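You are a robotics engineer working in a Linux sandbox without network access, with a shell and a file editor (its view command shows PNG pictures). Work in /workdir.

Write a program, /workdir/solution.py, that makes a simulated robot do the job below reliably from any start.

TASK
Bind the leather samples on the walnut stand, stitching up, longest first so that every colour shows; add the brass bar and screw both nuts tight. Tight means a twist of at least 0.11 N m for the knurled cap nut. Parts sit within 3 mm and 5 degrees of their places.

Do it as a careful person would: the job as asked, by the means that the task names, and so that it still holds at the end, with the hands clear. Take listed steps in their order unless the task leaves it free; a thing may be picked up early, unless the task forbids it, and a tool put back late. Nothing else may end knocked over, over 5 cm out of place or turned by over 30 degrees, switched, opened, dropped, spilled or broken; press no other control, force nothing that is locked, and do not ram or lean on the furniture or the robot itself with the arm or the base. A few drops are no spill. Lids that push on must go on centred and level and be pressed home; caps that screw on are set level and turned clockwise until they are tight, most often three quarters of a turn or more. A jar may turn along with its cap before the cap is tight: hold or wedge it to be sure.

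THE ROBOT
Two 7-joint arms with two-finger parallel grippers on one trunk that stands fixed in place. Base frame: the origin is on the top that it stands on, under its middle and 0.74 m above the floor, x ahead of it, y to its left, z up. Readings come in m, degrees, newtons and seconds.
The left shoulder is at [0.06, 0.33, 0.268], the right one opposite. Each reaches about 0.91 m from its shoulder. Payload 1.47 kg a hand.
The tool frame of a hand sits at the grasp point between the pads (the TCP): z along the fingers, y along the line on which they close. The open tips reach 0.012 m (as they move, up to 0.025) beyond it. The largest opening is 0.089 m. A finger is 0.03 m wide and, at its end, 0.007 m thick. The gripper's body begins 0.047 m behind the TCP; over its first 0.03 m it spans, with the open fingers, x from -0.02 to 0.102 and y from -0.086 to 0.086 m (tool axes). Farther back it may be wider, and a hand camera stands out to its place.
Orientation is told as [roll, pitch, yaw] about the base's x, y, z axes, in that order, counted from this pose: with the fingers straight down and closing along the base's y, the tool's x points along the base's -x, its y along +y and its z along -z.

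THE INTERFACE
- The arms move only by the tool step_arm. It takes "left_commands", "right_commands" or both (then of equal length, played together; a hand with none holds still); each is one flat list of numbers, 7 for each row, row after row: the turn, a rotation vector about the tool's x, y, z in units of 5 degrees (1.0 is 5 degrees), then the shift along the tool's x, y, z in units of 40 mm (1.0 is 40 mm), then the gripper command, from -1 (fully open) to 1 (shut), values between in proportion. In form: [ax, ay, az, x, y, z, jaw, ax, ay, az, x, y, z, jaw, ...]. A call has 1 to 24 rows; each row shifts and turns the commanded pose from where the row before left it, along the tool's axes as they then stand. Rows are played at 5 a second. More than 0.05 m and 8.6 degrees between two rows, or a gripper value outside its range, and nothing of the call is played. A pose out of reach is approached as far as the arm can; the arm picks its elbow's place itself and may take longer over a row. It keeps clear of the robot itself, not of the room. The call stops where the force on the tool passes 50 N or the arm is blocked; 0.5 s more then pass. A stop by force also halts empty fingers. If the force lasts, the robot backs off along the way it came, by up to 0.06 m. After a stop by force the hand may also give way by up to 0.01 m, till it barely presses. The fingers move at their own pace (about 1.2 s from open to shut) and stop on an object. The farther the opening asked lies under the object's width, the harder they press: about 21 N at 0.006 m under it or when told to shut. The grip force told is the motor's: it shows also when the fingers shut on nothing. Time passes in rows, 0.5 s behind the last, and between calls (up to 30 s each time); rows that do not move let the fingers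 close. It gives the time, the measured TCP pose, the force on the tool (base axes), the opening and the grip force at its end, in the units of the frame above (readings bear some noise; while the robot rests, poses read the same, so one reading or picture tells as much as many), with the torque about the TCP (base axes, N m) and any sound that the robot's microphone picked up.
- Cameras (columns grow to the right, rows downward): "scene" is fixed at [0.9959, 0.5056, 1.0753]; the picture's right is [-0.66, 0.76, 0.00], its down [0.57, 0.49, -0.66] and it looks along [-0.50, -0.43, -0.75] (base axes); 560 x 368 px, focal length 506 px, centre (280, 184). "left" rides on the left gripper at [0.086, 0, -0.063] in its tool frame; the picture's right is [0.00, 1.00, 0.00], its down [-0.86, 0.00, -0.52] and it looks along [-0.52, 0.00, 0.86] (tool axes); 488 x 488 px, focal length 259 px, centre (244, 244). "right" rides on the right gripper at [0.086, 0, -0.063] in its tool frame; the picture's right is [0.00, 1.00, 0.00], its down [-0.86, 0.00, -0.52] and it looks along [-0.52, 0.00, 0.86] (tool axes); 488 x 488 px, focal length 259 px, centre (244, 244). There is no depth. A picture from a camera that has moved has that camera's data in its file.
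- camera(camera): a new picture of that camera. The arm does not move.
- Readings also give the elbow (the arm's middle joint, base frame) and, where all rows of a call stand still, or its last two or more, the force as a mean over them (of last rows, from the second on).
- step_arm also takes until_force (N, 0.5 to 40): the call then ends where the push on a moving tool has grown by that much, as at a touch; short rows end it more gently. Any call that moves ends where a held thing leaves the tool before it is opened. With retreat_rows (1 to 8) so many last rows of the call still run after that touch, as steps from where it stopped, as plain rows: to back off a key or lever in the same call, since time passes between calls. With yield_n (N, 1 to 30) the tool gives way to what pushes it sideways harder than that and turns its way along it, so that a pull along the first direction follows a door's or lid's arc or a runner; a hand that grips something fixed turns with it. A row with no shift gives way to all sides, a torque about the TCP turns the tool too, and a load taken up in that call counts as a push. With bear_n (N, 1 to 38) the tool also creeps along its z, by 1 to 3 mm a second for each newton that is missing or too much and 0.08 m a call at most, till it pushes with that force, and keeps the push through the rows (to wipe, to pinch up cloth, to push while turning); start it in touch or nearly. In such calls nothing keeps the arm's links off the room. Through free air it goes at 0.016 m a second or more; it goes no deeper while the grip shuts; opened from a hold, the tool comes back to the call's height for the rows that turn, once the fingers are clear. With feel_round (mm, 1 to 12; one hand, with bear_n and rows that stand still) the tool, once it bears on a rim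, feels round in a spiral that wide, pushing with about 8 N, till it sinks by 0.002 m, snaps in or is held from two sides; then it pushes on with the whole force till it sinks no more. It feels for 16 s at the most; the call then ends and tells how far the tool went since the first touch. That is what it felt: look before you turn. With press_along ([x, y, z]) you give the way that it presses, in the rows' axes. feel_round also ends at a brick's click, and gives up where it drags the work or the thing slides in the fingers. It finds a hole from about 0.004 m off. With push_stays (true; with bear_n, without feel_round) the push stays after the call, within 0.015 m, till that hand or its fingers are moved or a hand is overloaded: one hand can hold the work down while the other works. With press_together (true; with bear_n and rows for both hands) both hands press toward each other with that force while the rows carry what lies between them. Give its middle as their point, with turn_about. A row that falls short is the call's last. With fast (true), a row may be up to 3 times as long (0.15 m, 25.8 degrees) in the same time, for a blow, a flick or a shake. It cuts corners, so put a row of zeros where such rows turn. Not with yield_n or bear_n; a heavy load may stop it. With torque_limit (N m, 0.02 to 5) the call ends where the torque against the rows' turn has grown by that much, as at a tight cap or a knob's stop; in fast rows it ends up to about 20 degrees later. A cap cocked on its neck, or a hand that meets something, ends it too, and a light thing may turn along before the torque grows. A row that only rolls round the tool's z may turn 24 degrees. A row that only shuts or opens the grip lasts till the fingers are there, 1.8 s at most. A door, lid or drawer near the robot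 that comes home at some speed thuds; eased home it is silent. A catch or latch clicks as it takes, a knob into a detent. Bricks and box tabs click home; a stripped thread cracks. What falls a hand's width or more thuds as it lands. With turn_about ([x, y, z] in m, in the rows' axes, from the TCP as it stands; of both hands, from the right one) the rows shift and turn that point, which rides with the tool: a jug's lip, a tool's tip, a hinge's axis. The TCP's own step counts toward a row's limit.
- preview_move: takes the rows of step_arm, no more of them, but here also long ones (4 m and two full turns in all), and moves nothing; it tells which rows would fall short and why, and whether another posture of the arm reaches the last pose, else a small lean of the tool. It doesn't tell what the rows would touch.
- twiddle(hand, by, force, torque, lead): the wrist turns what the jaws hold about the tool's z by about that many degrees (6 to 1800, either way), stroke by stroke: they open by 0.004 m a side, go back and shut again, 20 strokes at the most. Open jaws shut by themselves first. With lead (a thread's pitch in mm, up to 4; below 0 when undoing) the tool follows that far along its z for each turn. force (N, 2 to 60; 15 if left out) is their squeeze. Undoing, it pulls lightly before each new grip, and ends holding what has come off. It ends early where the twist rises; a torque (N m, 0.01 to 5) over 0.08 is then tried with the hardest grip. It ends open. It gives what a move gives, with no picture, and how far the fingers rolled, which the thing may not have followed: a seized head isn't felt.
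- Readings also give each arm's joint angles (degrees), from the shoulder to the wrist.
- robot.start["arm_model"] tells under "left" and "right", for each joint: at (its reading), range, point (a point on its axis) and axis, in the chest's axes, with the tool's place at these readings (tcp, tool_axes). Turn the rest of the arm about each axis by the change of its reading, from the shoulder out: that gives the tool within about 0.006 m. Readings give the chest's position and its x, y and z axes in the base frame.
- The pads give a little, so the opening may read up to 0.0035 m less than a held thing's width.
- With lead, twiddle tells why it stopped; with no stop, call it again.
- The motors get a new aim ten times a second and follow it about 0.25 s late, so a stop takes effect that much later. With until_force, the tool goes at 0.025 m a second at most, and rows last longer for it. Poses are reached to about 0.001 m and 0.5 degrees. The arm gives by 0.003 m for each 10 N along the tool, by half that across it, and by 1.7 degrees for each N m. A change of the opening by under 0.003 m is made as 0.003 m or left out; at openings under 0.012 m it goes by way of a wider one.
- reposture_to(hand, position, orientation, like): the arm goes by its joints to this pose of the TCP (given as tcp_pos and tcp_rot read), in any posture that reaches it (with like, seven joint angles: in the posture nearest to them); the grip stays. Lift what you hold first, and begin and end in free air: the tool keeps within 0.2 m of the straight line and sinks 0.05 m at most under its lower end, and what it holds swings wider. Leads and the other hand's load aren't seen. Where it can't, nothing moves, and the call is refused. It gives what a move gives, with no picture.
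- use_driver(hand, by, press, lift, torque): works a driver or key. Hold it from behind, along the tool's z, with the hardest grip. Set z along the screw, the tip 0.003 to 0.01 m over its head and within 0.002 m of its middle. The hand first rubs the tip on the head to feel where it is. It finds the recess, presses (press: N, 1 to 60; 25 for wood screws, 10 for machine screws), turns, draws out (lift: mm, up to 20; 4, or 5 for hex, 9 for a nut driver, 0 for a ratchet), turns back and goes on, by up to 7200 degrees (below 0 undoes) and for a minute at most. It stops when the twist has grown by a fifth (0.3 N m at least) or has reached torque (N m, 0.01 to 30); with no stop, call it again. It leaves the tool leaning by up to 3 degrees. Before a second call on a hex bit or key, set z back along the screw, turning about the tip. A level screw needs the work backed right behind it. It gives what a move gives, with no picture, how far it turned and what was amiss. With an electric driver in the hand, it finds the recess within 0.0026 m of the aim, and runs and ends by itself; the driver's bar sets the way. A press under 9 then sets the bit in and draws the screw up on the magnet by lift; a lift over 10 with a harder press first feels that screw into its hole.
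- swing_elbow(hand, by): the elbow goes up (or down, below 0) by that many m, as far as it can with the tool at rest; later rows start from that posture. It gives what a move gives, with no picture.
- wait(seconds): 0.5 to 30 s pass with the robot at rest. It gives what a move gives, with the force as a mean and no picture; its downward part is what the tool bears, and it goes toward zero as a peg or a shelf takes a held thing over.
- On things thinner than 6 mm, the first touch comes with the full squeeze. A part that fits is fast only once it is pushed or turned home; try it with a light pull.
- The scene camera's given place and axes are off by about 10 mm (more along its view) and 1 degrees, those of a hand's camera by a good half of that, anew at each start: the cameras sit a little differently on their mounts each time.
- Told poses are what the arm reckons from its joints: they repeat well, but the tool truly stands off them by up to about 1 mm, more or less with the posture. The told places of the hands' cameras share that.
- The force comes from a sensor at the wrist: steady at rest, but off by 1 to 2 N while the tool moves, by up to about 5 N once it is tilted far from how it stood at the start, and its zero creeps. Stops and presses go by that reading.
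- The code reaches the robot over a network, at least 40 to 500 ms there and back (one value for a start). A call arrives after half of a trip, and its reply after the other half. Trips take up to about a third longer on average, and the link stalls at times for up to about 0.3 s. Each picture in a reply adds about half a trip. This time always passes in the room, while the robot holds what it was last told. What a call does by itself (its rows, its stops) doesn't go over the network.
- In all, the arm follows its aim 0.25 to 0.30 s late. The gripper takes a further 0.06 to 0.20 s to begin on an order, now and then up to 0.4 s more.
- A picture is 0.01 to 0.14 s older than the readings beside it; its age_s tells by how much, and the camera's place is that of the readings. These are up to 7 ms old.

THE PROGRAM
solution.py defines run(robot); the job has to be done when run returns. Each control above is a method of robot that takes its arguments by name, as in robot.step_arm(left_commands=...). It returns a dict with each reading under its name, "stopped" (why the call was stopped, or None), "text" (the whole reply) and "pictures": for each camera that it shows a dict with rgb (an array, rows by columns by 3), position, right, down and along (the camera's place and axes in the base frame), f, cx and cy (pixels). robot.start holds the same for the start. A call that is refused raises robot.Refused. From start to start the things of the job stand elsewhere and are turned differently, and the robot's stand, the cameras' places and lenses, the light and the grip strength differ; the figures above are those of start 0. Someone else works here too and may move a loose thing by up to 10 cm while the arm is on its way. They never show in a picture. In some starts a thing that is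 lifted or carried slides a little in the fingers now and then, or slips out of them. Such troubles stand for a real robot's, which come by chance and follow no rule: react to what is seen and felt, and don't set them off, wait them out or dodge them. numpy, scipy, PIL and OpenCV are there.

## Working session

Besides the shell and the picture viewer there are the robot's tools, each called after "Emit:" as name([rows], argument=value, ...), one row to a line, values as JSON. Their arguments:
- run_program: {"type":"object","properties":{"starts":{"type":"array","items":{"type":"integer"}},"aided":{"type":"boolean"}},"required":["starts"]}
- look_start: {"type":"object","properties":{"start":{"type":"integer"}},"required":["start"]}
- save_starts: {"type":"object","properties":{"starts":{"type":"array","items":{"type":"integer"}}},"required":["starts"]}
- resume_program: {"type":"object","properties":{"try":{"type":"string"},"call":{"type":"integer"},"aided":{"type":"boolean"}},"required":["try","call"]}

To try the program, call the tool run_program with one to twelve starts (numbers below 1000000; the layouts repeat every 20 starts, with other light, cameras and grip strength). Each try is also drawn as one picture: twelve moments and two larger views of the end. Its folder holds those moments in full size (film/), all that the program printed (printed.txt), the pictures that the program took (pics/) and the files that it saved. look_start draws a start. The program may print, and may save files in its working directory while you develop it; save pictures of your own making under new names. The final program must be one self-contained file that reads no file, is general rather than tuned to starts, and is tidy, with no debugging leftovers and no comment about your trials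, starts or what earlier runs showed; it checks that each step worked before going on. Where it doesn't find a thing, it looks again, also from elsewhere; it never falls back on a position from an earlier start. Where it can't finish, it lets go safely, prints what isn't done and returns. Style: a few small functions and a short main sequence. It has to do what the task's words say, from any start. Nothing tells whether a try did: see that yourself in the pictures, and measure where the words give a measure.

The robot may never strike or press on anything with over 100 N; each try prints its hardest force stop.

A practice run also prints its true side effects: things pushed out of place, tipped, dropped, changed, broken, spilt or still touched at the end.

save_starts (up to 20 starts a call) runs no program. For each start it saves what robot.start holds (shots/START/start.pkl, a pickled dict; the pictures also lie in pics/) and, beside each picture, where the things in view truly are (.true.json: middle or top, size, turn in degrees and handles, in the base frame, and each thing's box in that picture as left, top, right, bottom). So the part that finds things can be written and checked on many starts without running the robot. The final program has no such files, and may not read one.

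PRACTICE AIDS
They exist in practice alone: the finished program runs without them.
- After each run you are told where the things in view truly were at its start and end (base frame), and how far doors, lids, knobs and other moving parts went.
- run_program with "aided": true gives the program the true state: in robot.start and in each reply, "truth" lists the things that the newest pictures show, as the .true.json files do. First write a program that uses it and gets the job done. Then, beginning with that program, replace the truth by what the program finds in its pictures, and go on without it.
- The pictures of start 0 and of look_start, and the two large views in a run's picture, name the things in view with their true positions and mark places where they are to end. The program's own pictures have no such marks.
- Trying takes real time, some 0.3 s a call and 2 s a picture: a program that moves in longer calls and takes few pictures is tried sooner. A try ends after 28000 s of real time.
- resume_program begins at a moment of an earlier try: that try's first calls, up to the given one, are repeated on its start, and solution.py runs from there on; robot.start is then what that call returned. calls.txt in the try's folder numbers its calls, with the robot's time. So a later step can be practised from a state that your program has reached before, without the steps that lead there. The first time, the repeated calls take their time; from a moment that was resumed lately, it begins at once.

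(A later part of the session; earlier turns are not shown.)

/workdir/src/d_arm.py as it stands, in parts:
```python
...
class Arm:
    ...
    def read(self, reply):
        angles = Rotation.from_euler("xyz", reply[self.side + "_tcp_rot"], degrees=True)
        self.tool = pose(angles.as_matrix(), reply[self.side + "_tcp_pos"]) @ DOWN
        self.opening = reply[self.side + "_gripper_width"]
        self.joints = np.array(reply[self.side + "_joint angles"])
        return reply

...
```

```bash
cd /workdir; ls; ls src dev runs; wc -l src/*.py dev/*.py
```

```text
dev
m.png
m2.png
pics
runs
shots
solution.py
src
start0
tab.py
dev:
a_geom.py
b_shapes.py
base0.py
c_view.py
d_arm.py
dist.py
e1.py
e2.py
e3.py
e4.py
e5.py
e6.py
e7.py
fing.py
geo.py
geo2.py
geo3.py
geo4.py
iktest.py
kin.py
log.py
m_left.npy
m_right.npy
s1.py
trace.py
v0.py

runs:
002_start1
003_start0
003_start2
004_start1
005_start8
006_start13
006_start4
006_start9
007_start0
007_start2
008_start13
008_start2
009_start2
010_start2
011_start2
012_start2
013_start2
014_start2
015_start14
015_start9
016_start0
016_start14
016_start8
016_start9

src:
a_geom.py
b_shapes.py
c_view.py
d_arm.py
  143 src/a_geom.py
   71 src/b_shapes.py
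   96 src/c_view.py
  147 src/d_arm.py
  100 dev/a_geom.py
   71 dev/b_shapes.py
   38 dev/base0.py
   96 dev/c_view.py
   65 dev/d_arm.py
   13 dev/dist.py
   65 dev/e1.py
   74 dev/e2.py
   70 dev/e3.py
   28 dev/e4.py
   43 dev/e5.py
   25 dev/e6.py
   16 dev/e7.py
   61 dev/fing.py
   61 dev/geo.py
   74 dev/geo2.py
   64 dev/geo3.py
   65 dev/geo4.py
   30 dev/iktest.py
   11 dev/kin.py
   17 dev/log.py
   48 dev/s1.py
    9 dev/trace.py
   29 dev/v0.py
 1630 total
```

```bash
cd /workdir; cat src/a_geom.py src/b_shapes.py src/c_view.py
```

```text
"""Bind the leather samples on the walnut stand, add the brass bar and screw both nuts tight.

Lengths are in metres, angles in degrees and poses are 4 x 4 matrices. The frame of a sample or
of the bar lies on its top face between the holes, that of the stand on the table between the
posts; x runs toward the free end and z points up. A nut's frame lies on its axis at the top.
"""
import copy
import itertools

import cv2
import numpy as np
from scipy.spatial.transform import Rotation

HOLE_Y, HOLE_RADIUS, HOLE_INSET = 0.018, 0.0034, 0.014
SAMPLE_COUNT, SAMPLE_WIDTH, SAMPLE_THICK, SAMPLE_REST = 10, 0.054, 0.005, 0.021
BAR_WIDTH, BAR_THICK, BOARD_THICK = 0.022, 0.008, 0.008
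STAND_BACK, STAND_FRONT, STAND_HALF, STAND_TOP = -0.0298, 0.1597, 0.0448, 0.0183
POST_TOP, POST_RADIUS, THREAD_RADIUS, THREAD_LENGTH = 0.0874, 0.0025, 0.0029, 0.010
NUT_RADIUS, NUT_HEIGHT = 0.0085, 0.014
FULLY_OPEN, TRAVEL_HEIGHT = 0.0888, 0.12


class Trouble(Exception):
    """A step did not work out."""


# ---------------------------------------------------------------- poses and boxes

def pose(rotation=np.eye(3), position=(0, 0, 0)):
    result = np.eye(4)
    result[:3, :3], result[:3, 3] = rotation, position
    return result


def shift(x=0.0, y=0.0, z=0.0):
    return pose(position=(x, y, z))


def turn(x=0.0, y=0.0, z=0.0):
    return pose(cv2.Rodrigues(np.radians([x, y, z]))[0])


def inv(frame):
    return np.linalg.inv(frame)


def carry(frame, points):
    return np.asarray(points) @ frame[:3, :3].T + frame[:3, 3]


def unit(vectors):
    return vectors / (np.linalg.norm(vectors, axis=-1, keepdims=True) + 1e-12)


def wrap(angle):
    return (angle + 180) % 360 - 180


def turn_between(first, second):
    """The rotation vector from one pose to another, in the axes of the first."""
    return Rotation.from_matrix(first[:3, :3].T @ second[:3, :3]).as_rotvec(degrees=True)


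def distance(first, second):
    return np.linalg.norm(first[:3, 3] - second[:3, 3])


def heading(frame):
    return np.degrees(np.arctan2(frame[1, 0], frame[0, 0]))


def tilt(frame):
    return np.degrees(np.arccos(np.clip(frame[2, 2], -1, 1)))


def lean(frame):
    """The shortest turn that takes the vertical to the frame's z."""
    return unit(np.cross((0, 0, 1), frame[:3, 2] + (1e-9, 0, 0))) * tilt(frame)


def levelled(frame):
    return pose((turn(*-lean(frame)) @ frame)[:3, :3], frame[:3, 3])


DOWN = turn(y=180)
CAMERA = shift(0.086, 0, -0.0635) @ turn(y=-31.13) @ turn(z=90)


class Box:
    def __init__(self, frame, x, y, z):
        low, high = np.sort([x, y, z]).T
        self.frame, self.half = frame @ shift(*(low + high) / 2), (high - low) / 2

    def moved(self, frame):
        box = copy.copy(self)
        box.frame = frame @ self.frame
        return box

    def corners(self):
        return carry(self.frame, self.half * list(itertools.product((-1, 1), repeat=3)))

    def hides(self, eye, points, margin):
        """Which points lie behind the box, seen from the eye."""
        back = inv(self.frame)
        eye = carry(back, eye)
        rays = carry(back, points) - eye + 1e-12
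        cuts = np.stack([(side * (self.half + margin) - eye) / rays for side in (-1, 1)])
        enter, leave = cuts.min(0).max(-1), cuts.max(0).min(-1)
        return (enter < leave) & (enter < 1) & (leave > 0)


def clearance(boxes, others):
    """The least gap between two sets of boxes, along their separating axes."""
    frames = np.array([[(box.frame, other.frame) for other in others] for box in boxes]).reshape(-1, 2, 4, 4)
    halves = np.array([[np.r_[box.half, other.half] for other in others] for box in boxes]).reshape(-1, 6)
    edges = frames[:, :, :3, :3].transpose(0, 1, 3, 2).reshape(-1, 6, 3)
    crossed = np.cross(edges[:, :3, None], edges[:, None, 3:]).reshape(-1, 9, 3)
    axes = unit(np.concatenate([edges, crossed + 1e-6], 1))
    apart = abs(axes @ (frames[:, 0] - frames[:, 1])[:, :3, 3:])
    return (apart - abs(axes @ edges.transpose(0, 2, 1)) @ halves[:, :, None]).max(1).min()


def lowest(boxes):
    return min(box.corners()[:, 2].min() for box in boxes)


def finger_reach(opening):
    """How far the finger tips stand beyond the TCP; they swing on parallel links."""
    return np.sqrt(0.055 ** 2 - (opening / 2 - 0.0089) ** 2) - 0.0298


def hand_boxes(tool, opening):
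    tip, gap = finger_reach(opening), opening / 2
    boxes = [Box(tool, (-0.038, 0.038), (-0.05, 0.05), (-0.2, -0.047)),
             Box(tool, (-0.058, 0), (-0.03, 0.03), (-0.2, -0.07)),
             Box(tool, (0.07, 0.104), (-0.024, 0.024), (-0.12, -0.049))]
    for side in (-1, 1):
        boxes += [Box(tool, (-0.0162, 0.0162), (side * gap, side * (gap + 0.007)), (tip - 0.046, tip)),
                  Box(tool, (-0.009, 0.009), (side * gap, side * (gap + 0.013)), (tip - 0.05, tip - 0.008)),
                  Box(tool, (-0.018, 0.018), (side * gap, side * (gap + 0.041)), (-0.09, tip - 0.044))]
    return boxes


# ---------------------------------------------------------------- outlines
# An outline gives, for an eye in the thing's frame, the points and directions of its clear edges.

def line(start, end, spacing=0.003):
    start, end = np.array(start, float), np.array(end, float)
    points = np.linspace(start, end, 2 + int(np.linalg.norm(end - start) / spacing))
    return np.hstack([points, np.tile(unit(end - start), (len(points), 1))])


def arc(centre, radius, first, last, count):
    angles = np.radians(np.linspace(first, last, count))
    cos, sin, zero = np.cos(angles), np.sin(angles), np.zeros(count)
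    return np.hstack([centre + radius * np.c_[cos, sin, zero], np.c_[-sin, cos, zero]])


def rim(back, front, half, z, corner):
    """The straight parts of a rectangle with round corners, anticlockwise."""
    return np.vstack([line((back + corner, -half, z), (front - corner, -half, z), 0.004),
                      line((front, corner - half, z), (front, half - corner, z)),
                      line((front - corner, half, z), (back + corner, half, z), 0.004),
                      line((back, half - corner, z), (back, corner - half, z))])


def slab_edges(top, thick, eye):
    """The upper rim where it stands free, and both rims where the side shows broadly."""
    rays = eye - top[:, :3]
    outward = np.cross(top[:, 3:], (0, 0, 1))
    side = thick * (unit(rays) * outward).sum(1) / np.linalg.norm(rays, axis=1)
    return top[side < 0.001], top[side > 0.012], top[side > 0.012] - (0, 0, thick, 0, 0, 0)


def hole_edges():
    return np.vstack([arc((0, y, 0), HOLE_RADIUS, 0, 340, 18) for y in (-HOLE_Y, HOLE_Y)])


def sample_outline(length):
    top = rim(-HOLE_INSET, length - HOLE_INSET, SAMPLE_WIDTH / 2, 0, 0.007)
    top = top[top[:, 4] < 0.5]
    return lambda eye: np.vstack([hole_edges(), *slab_edges(top, SAMPLE_THICK, eye)[:2]])


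def bar_outline(eye):
    free, _, foot = slab_edges(rim(-BAR_WIDTH / 2, BAR_WIDTH / 2, SAMPLE_WIDTH / 2, 0, 0.004), BAR_THICK, eye)
    return np.vstack([hole_edges(), free, foot])


def stand_outline(eye):
    free, _, foot = slab_edges(rim(STAND_BACK, STAND_FRONT, STAND_HALF, STAND_TOP, 0.005), 0.015, eye)
    edges = [free, foot]
    for post in np.array([(0, -HOLE_Y, 0), (0, HOLE_Y, 0)]):
        away = (post - eye) * (1, 1, 0)
        facing = np.degrees(np.arctan2(away[1], away[0]))
        edges.append(arc(post + (0, 0, POST_TOP), 0.002, facing - 30, facing + 30, 5))
        for side in np.cross(unit(away), [(0, 0, 1), (0, 0, -1)]):
            for radius, low, high in ((POST_RADIUS, 0.04, POST_TOP - THREAD_LENGTH - 0.003),
                                      (THREAD_RADIUS, POST_TOP - THREAD_LENGTH + 0.002, POST_TOP - 0.002)):
                edges.append(line(post + radius * side + (0, 0, low), post + radius * side + (0, 0, high)))
    return np.vstack(edges)


def finger_outline(eye):
    tip, edges = finger_reach(FULLY_OPEN), []
    for side in (-1, 1):
        pad = side * (FULLY_OPEN / 2 + 0.00006)
        edges += [line((0.0162, pad + side * 0.0067, tip - 0.004), (0.0162, pad + side * 0.0067, tip - 0.011), 0.0015),
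                  line((0.0149, pad + side * 0.003, tip - 0.0017), (0.0149, pad + side * 0.0055, tip - 0.0017), 0.001),
                  line((-0.009, pad, tip - 0.00185), (0.009, pad, tip - 0.00185)),
                  line((-0.0143, pad, tip - 0.007), (-0.0143, pad, tip - 0.036))]
    return np.vstack(edges)


# ---------------------------------------------------------------- pictures

class View:
    """A picture of a hand camera, with the pose that the hand had."""

    def __init__(self, picture, arm):
        axes = np.column_stack([picture["right"], picture["down"], picture["along"]])
        self.tool = pose(Rotation.from_matrix(axes).as_matrix() @ CAMERA[:3, :3].T, arm.tool[:3, 3])
        self.image = cv2.GaussianBlur(picture["rgb"].astype(np.float32), (0, 0), 0.6)
        self.focal, self.centre = picture["f"], np.array([picture["cx"], picture["cy"]]) - 0.5
        self.arm = arm
        self.blockers = [box for k, box in enumerate(hand_boxes(self.tool, arm.opening)) if k != 2]

    @property
    def camera(self):
        return self.tool @ self.arm.mount

    def project(self, points):
        local = carry(inv(self.camera), points)
        return self.centre + self.focal * local[..., :2] / np.maximum(local[..., 2:], 1e-3)

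    def shows(self, points, blockers=()):
        pixels, eye = self.project(points), self.camera[:3, 3]
        seen = (abs(pixels - self.centre) < self.centre - 6).all(-1)
        for box in self.blockers:
            seen &= ~box.hides(eye, points, 0.0015)
        for box in blockers:
            seen &= ~box.hides(eye, points, 0.0008)
        return seen

    def colours(self, pixels):
        return cv2.remap(self.image, pixels.astype(np.float32), None, cv2.INTER_LINEAR, borderMode=cv2.BORDER_REPLICATE)

    def edges_of(self, outline, frame, blockers=()):
        """The edge points of a thing that show here, with their pixels and the normals there."""
        edges = outline(carry(inv(frame), self.camera[:3, 3]))
        edges = edges[self.shows(carry(frame, edges[:, :3]), blockers)]
        pixels = self.project(carry(frame, edges[:, :3]))
        along = unit(self.project(carry(frame, edges[:, :3] + 1e-4 * edges[:, 3:])) - pixels)
        return edges[:, :3], pixels, along[:, ::-1] * (1, -1)

    def slopes(self, pixels, normals, reach):
        """How fast the colour changes along each normal, in steps of half a pixel."""
        steps = np.arange(-reach - 1, reach + 1.01, 0.5)
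        across = pixels[:, None] + normals[:, None] * steps[:, None]
        along = normals[:, None, ::-1] * (1, -1)
        profile = sum(self.colours(across + k * along) for k in (-1, 0, 1)) / 3
        return steps[1:-1], np.linalg.norm(profile[:, 2:] - profile[:, :-2], axis=2)


def edge_equations(view, outline, frame, reach, blockers):
    """For each edge point: how it moves with the pose, where the edge truly is, and how clearly."""
    points, pixels, normals = view.edges_of(outline, frame, blockers)
    if not len(points):
        return np.zeros((0, 8))
    steps, slopes = view.slopes(pixels, normals, reach)
    peak = 1 + (slopes * np.exp(-0.4 * (steps / reach) ** 2))[:, 1:-1].argmax(1)
    before, at, after = (slopes[np.arange(len(peak)), peak + k] for k in (-1, 0, 1))
    offset = steps[peak] + np.clip(0.25 * (before - after) / np.minimum(before - 2 * at + after, -1e-6), -0.5, 0.5)
    clarity = np.clip((at - 3) / 12, 0, 1) * (at >= np.maximum(before, after))
    moved = np.stack([view.project(carry(frame, points + 1e-5 * axis)) - pixels for axis in np.eye(3)], 2)
    by_shift = (moved * normals[:, :, None]).sum(1) / 1e-5
    return np.c_[np.radians(np.cross(points, by_shift)), by_shift, offset, clarity]


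def fit(views, outline, guess, freedom, blockers=(), reaches=(5, 4, 3, 2, 1.5, 1.5)):
    """The pose near the guess that lays the outline on the pictures' edges, and the share that lies so.

    freedom tells how far the guess may be off: three turns and three shifts in the thing's axes."""
    frame, stiffness = guess, 1 / np.maximum(freedom, 1e-7) ** 2
    for reach in reaches:
        table = np.vstack([edge_equations(view, outline, frame, reach, blockers) for view in views])
        if len(table) < 12:
            return guess, 0.0
        rates, offsets, clarity = table[:, :6], table[:, 6], table[:, 7]
        so_far, step = np.r_[turn_between(guess, frame), (inv(guess) @ frame)[:3, 3]], np.zeros(6)
        for _ in range(6):
            weighted = rates.T * (clarity / (1 + ((offsets - rates @ step) / (0.25 * reach)) ** 2))
            step = np.linalg.solve(weighted @ rates + np.diag(stiffness), weighted @ offsets - stiffness * so_far)
        frame = frame @ shift(*step[3:]) @ turn(*step[:3])
    return frame, np.mean((abs(offsets - rates @ step) < 0.8) & (clarity > 0.15))


def search(views, outline, guess, spans, step, blockers=()):
    """The best of a grid of shifts along the thing's axes, as a start for fit."""
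    shifts = np.array(list(itertools.product(*[np.arange(-span, span + 1e-9, step) for span in spans])))
    score = np.zeros(len(shifts))
    for view in views:
        points, _, normals = view.edges_of(outline, guess, blockers)
        if len(points):
            pixels = view.project(carry(guess, points + shifts[:, None]))
            change = np.linalg.norm(view.colours(pixels + 1.5 * normals) - view.colours(pixels - 1.5 * normals), axis=2)
            score += np.sqrt(change).sum(1)
    return guess @ shift(*shifts[score.argmax()])
```

```bash
cd /workdir; cat src/d_arm.py dev/log.py dev/s1.py
```

```text
# ---------------------------------------------------------------- arms

JOINTS_LOW, JOINTS_HIGH = (-160, -100, -160, 35, -160, 18, -168), (160, 100, 160, 172, 160, 160, 168)


class Arm:
    def __init__(self, robot, side):
        self.robot, self.side, self.mount = robot, side, CAMERA
        self.sense = 1 if side == "left" else -1
        self.model = {key: np.array(value) for key, value in robot.start["arm_model"][side].items()}
        self.chest = robot.start["chest position"]
        self.shoulder = self.model["point"][0] + self.chest
        self.home = shift(*self.shoulder) @ turn(z=40 * self.sense) @ shift(0.4, 0, 0.05) @ turn(z=40 * self.sense) @ DOWN
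        self.read(robot.start)
        self.aim, self.jaw, self.stopped = self.tool, -1.0, None

    def read(self, reply):
        angles = Rotation.from_euler("xyz", reply[self.side + "_tcp_rot"], degrees=True)
        self.tool = pose(angles.as_matrix(), reply[self.side + "_tcp_pos"]) @ DOWN
        self.opening = reply[self.side + "_gripper_width"]
        self.joints = np.array(reply[self.side + "_joint angles"])
        return reply

    def use(self, skill, **arguments):
        """Calls one of the robot's own skills; tells why it stopped."""
        reply = self.read(getattr(self.robot, skill)(hand=self.side, **arguments))
        self.aim = self.tool
        return reply["stopped"] or ""

    def polar(self, point):
        x, y, _ = point - self.shoulder
        return np.array([np.hypot(x, y), np.degrees(np.arctan2(y, x)), point[2]])

    def bearing(self, tool):
        return self.polar(carry(tool, (0, 0, -0.2)))[1]

    def winding(self, tool, middle=180):
        """How far the wrist is rolled from one of its stops; the other lies at 360."""
        return middle + wrap(self.sense * (heading(levelled(tool @ DOWN)) - self.bearing(tool)) - middle)

    def chain(self, joints):
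        """The tool's pose at these joint angles, and a point and the direction of each axis."""
        frame, points, axes = shift(*self.chest), [], []
        for angle, point, axis in zip(joints - self.model["at"], self.model["point"], self.model["axis"]):
            points.append(carry(frame, point))
            axes.append(frame[:3, :3] @ axis)
            frame = frame @ shift(*point) @ turn(*angle * axis) @ shift(*-point)
        return frame @ pose(self.model["tool_axes"].T, self.model["tcp"]), np.array(points), np.array(axes)

    def comfortable(self, path):
        """Whether the arm, moving its joints as little as it can, stays well inside its limits
        along the path, with the elbow up, away from the wall and from the pole."""
        joints = self.joints
        tool, points, axes = self.chain(joints)
        for goal in path:
            for _ in range(2):
                rates = np.vstack([np.cross(axes, tool[:3, 3] - points).T, axes.T])
                error = np.r_[(goal - tool)[:3, 3], np.radians(tool[:3, :3] @ turn_between(tool, goal))]
                joints = joints + np.degrees(rates.T @ np.linalg.solve(rates @ rates.T + 1e-5 * np.eye(6), error))
                tool, points, axes = self.chain(joints)
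            links = np.vstack([np.linspace(points[k], points[k + 1], 8) for k in (1, 3, 5)])
            if (distance(tool, goal) > 0.003 or (joints < JOINTS_LOW).any() or (joints > JOINTS_HIGH).any()
                    or points[3, 0] < -0.04 or points[3, 2] < 0.33 or np.hypot(*links[:, :2].T).min() < 0.11):
                return False
        return True

    def sweep(self, *goals):
        """Poses that lead round the shoulder through the goals, rolling the way that the wrist allows."""
        def coordinates(tool, middle):
            roll = self.bearing(tool) + self.sense * self.winding(tool, middle)
            return np.r_[self.polar(tool[:3, 3]), lean(tool @ DOWN), roll]

        path, last = [], coordinates(self.aim, self.joints[6] + 180)
        for goal in goals:
            then = coordinates(goal, 180)
            count = 1 + int(np.max(abs(then - last) / (0.025, 2.5, 0.025, 6, 6, 6, 7)))
            for radius, bearing, z, *leaning, roll in np.linspace(last, then, count + 1)[1:]:
                place = carry(turn(z=bearing), (radius, 0, z)) + self.shoulder * (1, 1, 0)
                path.append(shift(*place) @ turn(*leaning) @ turn(z=roll) @ DOWN)
            last = then
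        return path

    def rows(self, goals, step, angle_step=8.4):
        rows, last = [], self.aim
        for goal in goals:
            angle, way = turn_between(last, goal), goal[:3, 3] - last[:3, 3]
            count = 1 + int(max(np.linalg.norm(way) / step, np.linalg.norm(angle) / angle_step))
            for k in range(count):
                axes = (last @ turn(*angle * k / count))[:3, :3]
                rows.append([*angle / count / 5, *axes.T @ way / count / 0.04, self.jaw])
            last = goal
        return np.array(rows)

    def can_follow(self, path):
        rows = self.rows(path[::-1][::1 + len(path) // 23][::-1], 1, 180)
        return "every row is in reach" in self.robot.preview_move(**{self.side + "_commands": rows.ravel().tolist()})

    def move(self, *goals, step=0.045, **options):
        """Goes straight from pose to pose; tells whether the last one was reached."""
        rows = self.rows(goals, step)
        for first in range(0, len(rows), 24):
            commands = {self.side + "_commands": rows[first:first + 24].ravel().tolist()}
            reply = self.read(self.robot.step_arm(**commands, **options))
            self.stopped = reply["stopped"] or "out of reach" in reply["text"]
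            if self.stopped:
                break
        self.aim = self.tool if self.stopped else goals[-1]
        return not self.stopped

    def over_and_down(self, goal):
        """The path to a pose above everything that stands on the table."""
        def raised(tool):
            return shift(z=max(0, TRAVEL_HEIGHT - lowest(hand_boxes(tool, self.opening)))) @ tool

        return self.sweep(raised(self.aim), raised(goal), goal)

    def travel(self, goal):
        if not self.move(*self.over_and_down(goal)):
            self.use("swing_elbow", by=0.3)
            if not self.move(*self.over_and_down(goal)):
                raise Trouble(f"the {self.side} arm cannot get there")

    def park(self):
        """Rises and goes home by the joints, which also brings back the plain elbow-up posture."""
        self.move(shift(z=max(0, TRAVEL_HEIGHT + 0.03 - lowest(hand_boxes(self.aim, self.opening)))) @ self.aim)
        angles = Rotation.from_matrix((self.home @ DOWN)[:3, :3]).as_euler("xyz", degrees=True)
        like = [-self.sense * self.bearing(self.home), -15, 0, 120, 0, 75, self.winding(self.home) - 180]
        self.use("reposture_to", position=self.home[:3, 3].tolist(), orientation=angles.tolist(), like=like)

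    def open_to(self, opening):
        self.jaw = float(np.clip(1 - 2 * opening / FULLY_OPEN, -1, 1))

    def grip(self, opening):
        self.open_to(opening)
        self.move(self.aim)

    def rest(self):
        """Lets the arm settle, and draws the reckoned aim toward where the tool truly stands."""
        self.read(self.robot.wait(seconds=0.5))
        drift = 0.4 * (inv(self.aim) @ self.tool)[:3, 3]
        self.aim = self.aim @ shift(*drift) @ turn(*0.4 * turn_between(self.aim, self.tool))

    def look(self):
        self.rest()
        return View(self.robot.camera(camera=self.side)["pictures"][self.side], self)


import pickle, time
class Logger:
    def __init__(s,robot): s._r=robot; s.start=robot.start; s.Refused=robot.Refused; s.log=[('start',{},robot.start)]
    def __getattr__(s,name):
        def call(**kw):
            rep=getattr(s._r,name)(**kw); s.log.append((name,kw,rep)); 
            if 'truth' in rep and rep['truth']: s.truth=rep['truth']
            return rep
        return call
    def note(s,tag,*data): s.log.append(('note',{'tag':tag},data))
    def save(s): pickle.dump(s.log,open('log.pkl','wb'))
def mm(v): return np.round(np.array(v)*1e3,2)
def show(T): return f"{mm(T[:3,3])} {np.round(Rotation.from_matrix(T[:3,:3]).as_euler('xyz',degrees=True),2)}"
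def true_things(rep):
    T={}
    for t in rep['truth']: T.setdefault(t['name'],[]).append(t)
    return T
SURVEY=[(0.36,0.04,25),(0.36,0.2,25),(0.48,0.2,25),(0.47,-0.08,25),(0.34,-0.14,25),(0.33,0.14,50)]
def viewpoints(point, reach):
    for pitch,roll in itertools.product((10,25,40,55),range(0,360,30)):
        tool=turn(z=roll)@turn(y=pitch)@DOWN
        yield shift(*point-carry(tool@CAMERA,reach*unit(np.array([0,-0.2,1]))))@tool
def run(robot):
    robot=Logger(robot)
    try: main(robot)
    finally: robot.save()
def main(robot):
    L,R=Arm(robot,'left'),Arm(robot,'right')
    for A in (R,L): A.park()
    T={}
    def look(A,tag):
        v=A.look(); robot.note(tag)
        for t in robot.truth:
            if 'brass b' in t['name'] or 'nut' in t['name'] or 'stand' in t['name']:
                if not any(np.linalg.norm(np.subtract(t['centre'],u['centre']))<0.01 for u in T.values()): T[len(T)]=t
    for x,y,p in SURVEY:
        g=shift(x,y,0.19)@turn(z=10)@turn(y=p)@DOWN
        if not L.comfortable(L.over_and_down(g)): print('uncomf',x,y)
        L.travel(g); look(L,'survey')
    t=[t for t in T.values() if 'stand' in t['name']][0]; stand=shift(*t['centre'][:2])@turn(z=t['yaw']-90)@shift(-0.065)
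    busy=L
    def use(A):
        nonlocal busy
        if A is not busy: busy.park(); busy=A
    for A in (L,R):
        use(A)
        for x,yaw in ((0.03,0),(0.07,0),(0.0,40*A.sense)):
            A.travel(stand@shift(x,0,0.14)@turn(z=yaw)@DOWN); look(A,'stand')
    for t in [t for t in T.values() if 'stand' not in t['name']]:
        taken=[]; out=[]
        for n in range(3):
            C=[(0.3*(A is not busy)+tilt(g@DOWN)/50+np.linalg.norm(turn_between(A.aim,g))/300,A,g) for g in viewpoints(np.array(t['centre']),0.17) for A in (L,R) if all(distance(g@CAMERA,o)>0.08 for o in taken) and lowest(hand_boxes(g,FULLY_OPEN))>(0.1 if np.linalg.norm(g[:2,3]-stand[:2,3])<0.17 else 0.04)]
            C.sort(key=lambda c:c[0]); tries=0; t0=time.time()
            for e,A,g in C:
                if not A.comfortable(A.over_and_down(g)): continue
                use(A); tries+=1
                if A.can_follow(A.over_and_down(g)): break
            else: out.append(('no view',len(C))); break
            dt=time.time()-t0
            try: A.travel(g)
            except Trouble as e: print('TROUBLE',e,A.stopped); 
            look(A,'brass'); taken.append(g@CAMERA)
            out.append((A.side[0],tries,round(tilt(g@DOWN)),round(dt,1)))
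        print(t['centre'],out)
    busy.park()
```

```bash
cd /workdir; cat dev/e3.py; echo ------; cat dev/e7.py; echo -----; cat dev/e5.py; cat tab.py
```

```text
def fit_mount(arm, views, freedom, coarse):
    import copy
    own=[]
    for v in views:
        v=copy.copy(v); v.tool=np.eye(4); v.blockers=[]; own.append(v)
    g=np.eye(4)
    if coarse:
        g=search(own,finger_outline,g,(0.018,0.016,0.018),0.0012)
    g,q=fit(own,finger_outline,g,freedom)
    arm.mount=inv(g)@arm.mount
def run(robot):
    robot=Logger(robot)
    try: main(robot)
    finally: robot.save()
def calib(L,stand,bl):
    views=[]; L.jaw=-1
    for x,yaw in ((0.03,0),(0.07,0),(0.0,40*L.sense)):
        L.move(stand@shift(x,0,0.14)@turn(z=yaw)@DOWN); views.append(L.look())
    fit_mount(L,views,(.6,.6,.6,.01,.01,.01),True)
    stand=search(views,stand_outline,stand,(.005,.005,0),.001,bl)
    for i in range(2):
        s,q=fit(views,stand_outline,stand,(2,2,3,.005,.005,.005),bl)
        axis=np.cross(s[:3,2],(0,0,1)); axis=np.degrees(views[0].tool[:3,:3].T@axis)
        L.mount=turn(*axis)@L.mount
        fit_mount(L,views,(0,0,.6,.01,.01,.01),False)
    stand,q=fit(views,stand_outline,stand,(0,0,3,.005,.005,.005),bl); print('stand',show(stand),q)
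    return stand
def park(A): A.move(pose(A.aim[:3,:3],[*A.aim[:2,3],0.22]),shift(0.42,0.36*A.sense,0.26)@DOWN)
def main(robot):
    L=Arm(robot,'left'); Rr=Arm(robot,'right')
    stand=shift(0.2056,0.0435,0.0009)@turn(z=7.3)
    bl=[Box(stand,(-.014,.138-.011*k),(-.027,.027),(0,.0183+.005*(k+1))) for k in range(10)]
    sl=calib(L,stand,bl)
    L.move(shift(0.42,0.2,0.26)@DOWN,shift(0.5,0.42,0.3)@DOWN)
    sr=calib(Rr,stand,bl); A=Rr
    s=shift(0.212,0.352,0.016)@turn(z=-51); grasp=lambda s:s@shift(0,0,finger_reach(0.054)-0.0065)@DOWN
    A.jaw=1-2*0.066/FULLY_OPEN
    print(A.move(shift(z=0.07)@grasp(s),shift(z=0.03)@grasp(s)),A.joints,A.stopped)
    v=A.look(); s,q=fit([v],bar_outline,s,(2,2,3,.005,.005,.005)); print('bar',show(s),round(q,2))
    s=shift(*s[:3,3])@turn(z=heading(s))
    A.move(grasp(s),step=0.01); A.grip(0.045); held=inv(A.tool)@s
    A.move(shift(z=0.03)@grasp(s),step=0.02); print(' lift',A.opening,A.stopped)
    hov=sr@shift(0.03,0,POST_TOP+0.018)@inv(held)
    r=A.read(robot.swing_elbow(hand='right',by=0.3)); print('swing',A.joints,A.elbow,r['stopped'])
    for g in (shift(0.24,0.3,0.08)@turn(z=-35)@DOWN,shift(0.26,0.2,0.14)@DOWN,hov):
        ok=A.move(g); print('  via',ok,A.joints,A.elbow)
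        if not ok: return
    v=A.look(); h,q=fit([v],bar_outline,v.tool@held,(1,3,1,.003,.002,.002)); h=inv(v.tool)@h; print(' held',show(inv(DOWN)@held),'->',show(inv(DOWN)@h),round(q,2))
    s2,q=fit([v],stand_outline,sr,(0,0,3,.005,.005,.001),bl+[Box(v.tool@h,(-.011,.011),(-.027,.027),(-.008,0))]); print(' stand',show(s2),round(q,2))
    at=lambda z:s2@shift(0,0,z)@inv(h)
    A.settle(at(POST_TOP+0.01))
    ok=A.move(at(0.0763-0.003),step=0.002,until_force=3); print(' seat',ok,show(inv(s2)@A.tool@h))
    A.grip(0.066); A.move(at(0.115)); A.look(); park(A)
    A=L
    n=shift(0.415,0.066,0); g=lambda yaw:n@shift(z=0.0025+finger_reach(0.017))@turn(z=yaw)@DOWN
    A.jaw=1-2*0.03/FULLY_OPEN
    A.move(shift(z=0.1)@g(0),shift(z=0.02)@g(0)); A.look()
    for yaw in (90,0):
        A.move(shift(z=0.02)@g(yaw)); A.move(g(yaw),step=0.01); A.grip(0.008); print('nut',A.opening,A.force)
        if yaw: A.grip(0.03); A.move(shift(z=0.02)@g(yaw))
    held=inv(A.tool)@n
    at=lambda z,x=0:sl@shift(x,-HOLE_Y,z)@inv(held)
    A.move(shift(z=0.1)@g(0)); A.move(at(POST_TOP+0.01,0.03)); A.look()
    A.settle(at(POST_TOP+0.003)); A.look()
    ok=A.move(at(POST_TOP-0.01),step=0.002,until_force=3); print(' touch',ok,show(inv(sl)@A.tool@held),A.force); A.look()
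    for i in range(4):
        r=A.read(robot.twiddle(hand='left',by=720,lead=1.0,torque=0.15)); A.aim=A.tool
        print(r['text'].split('right_tcp')[0][:700], [l for l in r['text'].split('\n')[-5:]]); print(show(inv(sl)@A.tool@held)); A.look()
        if r['stopped']: break
    A.move(shift(z=0.04)@A.aim); A.look()
------
def run(robot):
    robot=Logger(robot)
    try: main(robot)
    finally: robot.save()
def tr(robot): return [t['centre']+[t['yaw']] for t in robot.truth if 'nut' in t['name'] or 'stand' in t['name'] or 'bar' in t['name']]
def tail(r): return r['text'].split('chest axes')[1].split('\n')[1:]
def main(robot):
    A=Arm(robot,'left'); A.jaw=1-2*0.026/FULLY_OPEN
    for xy,torques in (((0.199,0.065),(0.15,0.15,0.2,0.25)),((0.203,0.029),(0.15,0.2,0.25,0.3,0.4,0.6))):
        g=shift(*xy,0.0765+0.0045+0.0252)@turn(z=10)@DOWN
        A.move(shift(z=0.02)@A.aim,shift(z=0.02)@g); A.move(g,step=0.005)
        for tq in torques:
            t0=robot.log[-1][2].get('time')
            r=A.read(robot.twiddle(hand='left',by=360 if tq==0.15 else 60,lead=1.0,torque=tq)); A.aim=A.tool; A.look()
            print(tq,r['time'],tail(r),mm(A.tool[:3,3]),round(heading(A.tool@DOWN)),'\n    ',tr(robot))
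    A.move(shift(z=0.04)@A.aim); A.look()
-----
def run(robot):
    robot=Logger(robot)
    try: main(robot)
    finally: robot.save()
def tr(robot): return [t['centre']+[t['yaw'],t['tilt']] for t in robot.truth if 'nut' in t['name'] or 'stand' in t['name']]
def tail(r): return r['text'].split('chest axes')[1].split('\n')[1:]
def main(robot):
    A=Arm(robot,'left')
    A.mount=np.array([[0.011799363028676818, -0.8566103961187939, -0.5158288517457331, 0.093247521032484], [0.9998762220384557, 0.004738387343315458, 0.015002942627696657, -0.004224227594206476], [-0.01040747972482984, -0.5159420286685208, 0.8565602765825588, -0.07296808812149115], [0.0, 0.0, 0.0, 1.0]])
    sl=shift(0.20538,0.04347,0.0009)@turn(z=7.18)
    def measure(sl):
        bl=[Box(sl,(-.014,.138-.011*k),(-.027,.027),(0,.0183+.005*(k+1))) for k in range(10)]+[Box(sl,(-.011,.011),(-.027,.027),(0,.0765)),Box(sl,(-.009,.009),(-.027,-.009),(0,.091))]
        views=[]
        for x,yaw in ((0.03,0),(0.07,0),(0.0,40)):
            A.move(sl@shift(x,0,0.14)@turn(z=yaw)@DOWN); views.append(A.look())
        s,q=fit(views,stand_outline,sl,(0,0,3,.005,.005,.0003),bl); print('stand',show(s),q,tr(robot)); return s
    A.jaw=1-2*0.03/FULLY_OPEN
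    sl=measure(sl)
    side,guess=1,(0.488,0.169)
    n=shift(*guess); g=lambda yaw:n@shift(z=0.0045+finger_reach(0.017))@turn(z=yaw)@DOWN
    A.move(shift(z=0.1)@g(0),shift(z=0.03)@g(0)); A.look()
    for yaw in (90,0):
        A.move(shift(z=0.02)@g(yaw)); A.move(g(yaw),step=0.01); A.grip(0.008); print('nut',A.opening,A.force)
        if yaw: A.grip(0.03); A.move(shift(z=0.02)@g(yaw))
    held=inv(A.tool)@shift(*A.tool[:2,3])
    at=lambda z,x=0,y=0:sl@shift(x,side*HOLE_Y+y,z)@inv(held)
    A.move(shift(z=0.1)@g(0)); A.move(at(POST_TOP+0.012,0.03)); A.look()
    for dx,dy in ((0,0),(1,0),(-1,0),(0,1),(0,-1),(2,0),(0,2)):
        A.settle(at(POST_TOP+0.003,dx*.001,dy*.001))
        ok=A.move(at(POST_TOP-0.008,dx*.001,dy*.001),step=0.002,until_force=3); f=A.force; A.rest(); print(' touch',dx,dy,mm((inv(sl@shift(0,HOLE_Y))@A.tool@held)[:3,3]),f,A.force)
    r=A.read(robot.step_arm(left_commands=[0,0,0,0,0,0,A.jaw]*2,bear_n=8,feel_round=4)); A.aim=A.tool
    print(r['time'],tail(r),r['stopped'],mm((inv(sl@shift(0,HOLE_Y))@A.tool@held)[:3,3]),A.force); A.look(); print(tr(robot))
    if (inv(sl)@A.tool@held)[2,3]>0.084: return
    for i in range(2):
        r=A.read(robot.twiddle(hand='left',by=1800,lead=1.0,torque=0.15)); A.aim=A.tool
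        print(r['time'],A.opening,tail(r)); print(show(inv(sl)@A.tool@held)); A.look(); print(tr(robot))
        if r['stopped']: break
    A.grip(0.0); A.rest()
    for i in range(14):
        A.move(A.aim@turn(z=1.5)); T=[]
        for j in range(3): r=A.read(robot.wait(seconds=0.5)); T.append(r['left_ft_torque'][2])
        print(round(heading(A.tool@DOWN),1),T,r['left_finger_force'],tail(r))
    A.grip(0.026); A.move(shift(z=0.04)@A.aim); measure(sl)
import json,pickle,sys
for s in range(20):
    T={}
    allt=[]
    for c in ['scene','left','right']:
        for t in json.load(open(f'shots/{s}/pics/000_{c}.true.json'))['things']:
            k=(t['name'],tuple(t['centre']))
            if k not in T: T[k]=t
    st=pickle.load(open(f'shots/{s}/start.pkl','rb'))
    print('== start',s,'L',st['left_tcp_pos'],'R',st['right_tcp_pos'],'chest',st['chest position'],'scene',st['pictures']['scene']['position'],st['pictures']['scene']['f'],st['pictures']['left']['f'],st['pictures']['right']['f'])
    for t in T.values():
        if 'divider' in t['name']: continue
        print('   ',t['name'][:14].ljust(14),t['centre'],t['size'],t['yaw'],t['tilt'],t['foot_top_z'], {k:v for k,v in t.items() if k not in('name','centre','size','yaw','tilt','foot_top_z','box')} or '')
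```

View /workdir/start0/pics/000_scene.png

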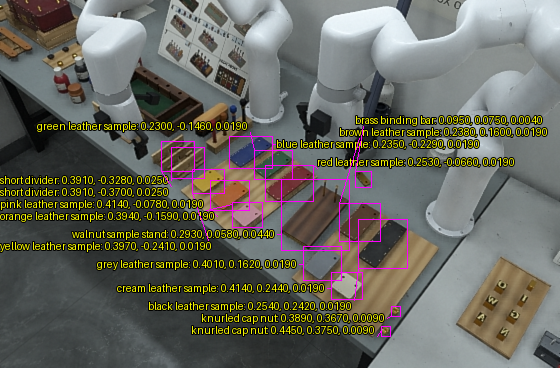

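```bash
cd /workdir; cat > dev/load.py <<'EOF'
import pickle, sys, glob
sys.path.insert(0,'/workdir')
def source(*extra):
    return ''.join(open(f).read() for f in sorted(glob.glob('/workdir/src/*.py'))+list(extra))
def readlog(run): return pickle.load(open(f'/workdir/runs/{run}/log.pkl','rb'))
EOF
cat > /tmp/m.py <<'EOF'
import sys; sys.path.insert(0,'/workdir/dev')
from load import *
import numpy as np, cv2
log=readlog(sys.argv[1]); tag=sys.argv[2]
ims=[]
for i,(n,kw,rep) in enumerate(log):
    if n=='camera' and log[i+1][0]=='note' and log[i+1][1]['tag']==tag:
        ims.append(list(rep['pictures'].values())[0]['rgb'])
while len(ims)%3: ims.append(ims[0]*0)
M=np.vstack([np.hstack(ims[k:k+3]) for k in range(0,len(ims),3)])
cv2.imwrite('/workdir/m.png',M[...,::-1])
EOF
python3 /tmp/m.py 016_start0 survey; ls runs/016_start0; head -c 1500 shots/0/pics/000_scene.true.json
```

```text
calls.txt
film
film.png
log.pkl
pics
printed.txt
solution.py
{"time_s": 0.0, "things": [{"name": "walnut sample stand", "centre": [0.293, 0.058, 0.044], "size": [0.09, 0.19, 0.087], "yaw": 94.0, "tilt": 0, "foot_top_z": [0.0, 0.087], "box": [281, 179, 349, 250]}, {"name": "black leather sample", "centre": [0.254, 0.242, 0.019], "size": [0.054, 0.152, 0.005], "yaw": 91.0, "tilt": 0, "foot_top_z": [0.016, 0.021], "box": [358, 219, 407, 268]}, {"name": "red leather sample", "centre": [0.253, -0.066, 0.019], "size": [0.054, 0.141, 0.005], "yaw": 86.0, "tilt": 0, "foot_top_z": [0.016, 0.021], "box": [265, 165, 313, 201]}, {"name": "blue leather sample", "centre": [0.235, -0.229, 0.019], "size": [0.054, 0.13, 0.005], "yaw": 86.0, "tilt": 0, "foot_top_z": [0.016, 0.021], "box": [229, 136, 272, 168]}, {"name": "brown leather sample", "centre": [0.238, 0.16, 0.019], "size": [0.054, 0.119, 0.005], "yaw":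 91.0, "tilt": 0, "foot_top_z": [0.016, 0.021], "box": [339, 203, 380, 241]}, {"name": "green leather sample", "centre": [0.23, -0.146, 0.019], "size": [0.054, 0.108, 0.005], "yaw": 86.0, "tilt": 0, "foot_top_z": [0.016, 0.021], "box": [254, 150, 292, 179]}, {"name": "orange leather sample", "centre": [0.394, -0.159, 0.019], "size": [0.054, 0.097, 0.005], "yaw": 86.0, "tilt": 0, "foot_top_z": [0.016, 0.021], "box": [210, 180, 249, 210]}, {"name": "grey leather sample", "centre": [0.401, 0.162, 0.019], "size": [0.054, 0.086, 0.005], "yaw": 91.0, "tilt": 0, "foot_top_z": [0.016, 0.021], "box": [303, 246, 341, 280]}, {"name": "yellow leather sample"
```

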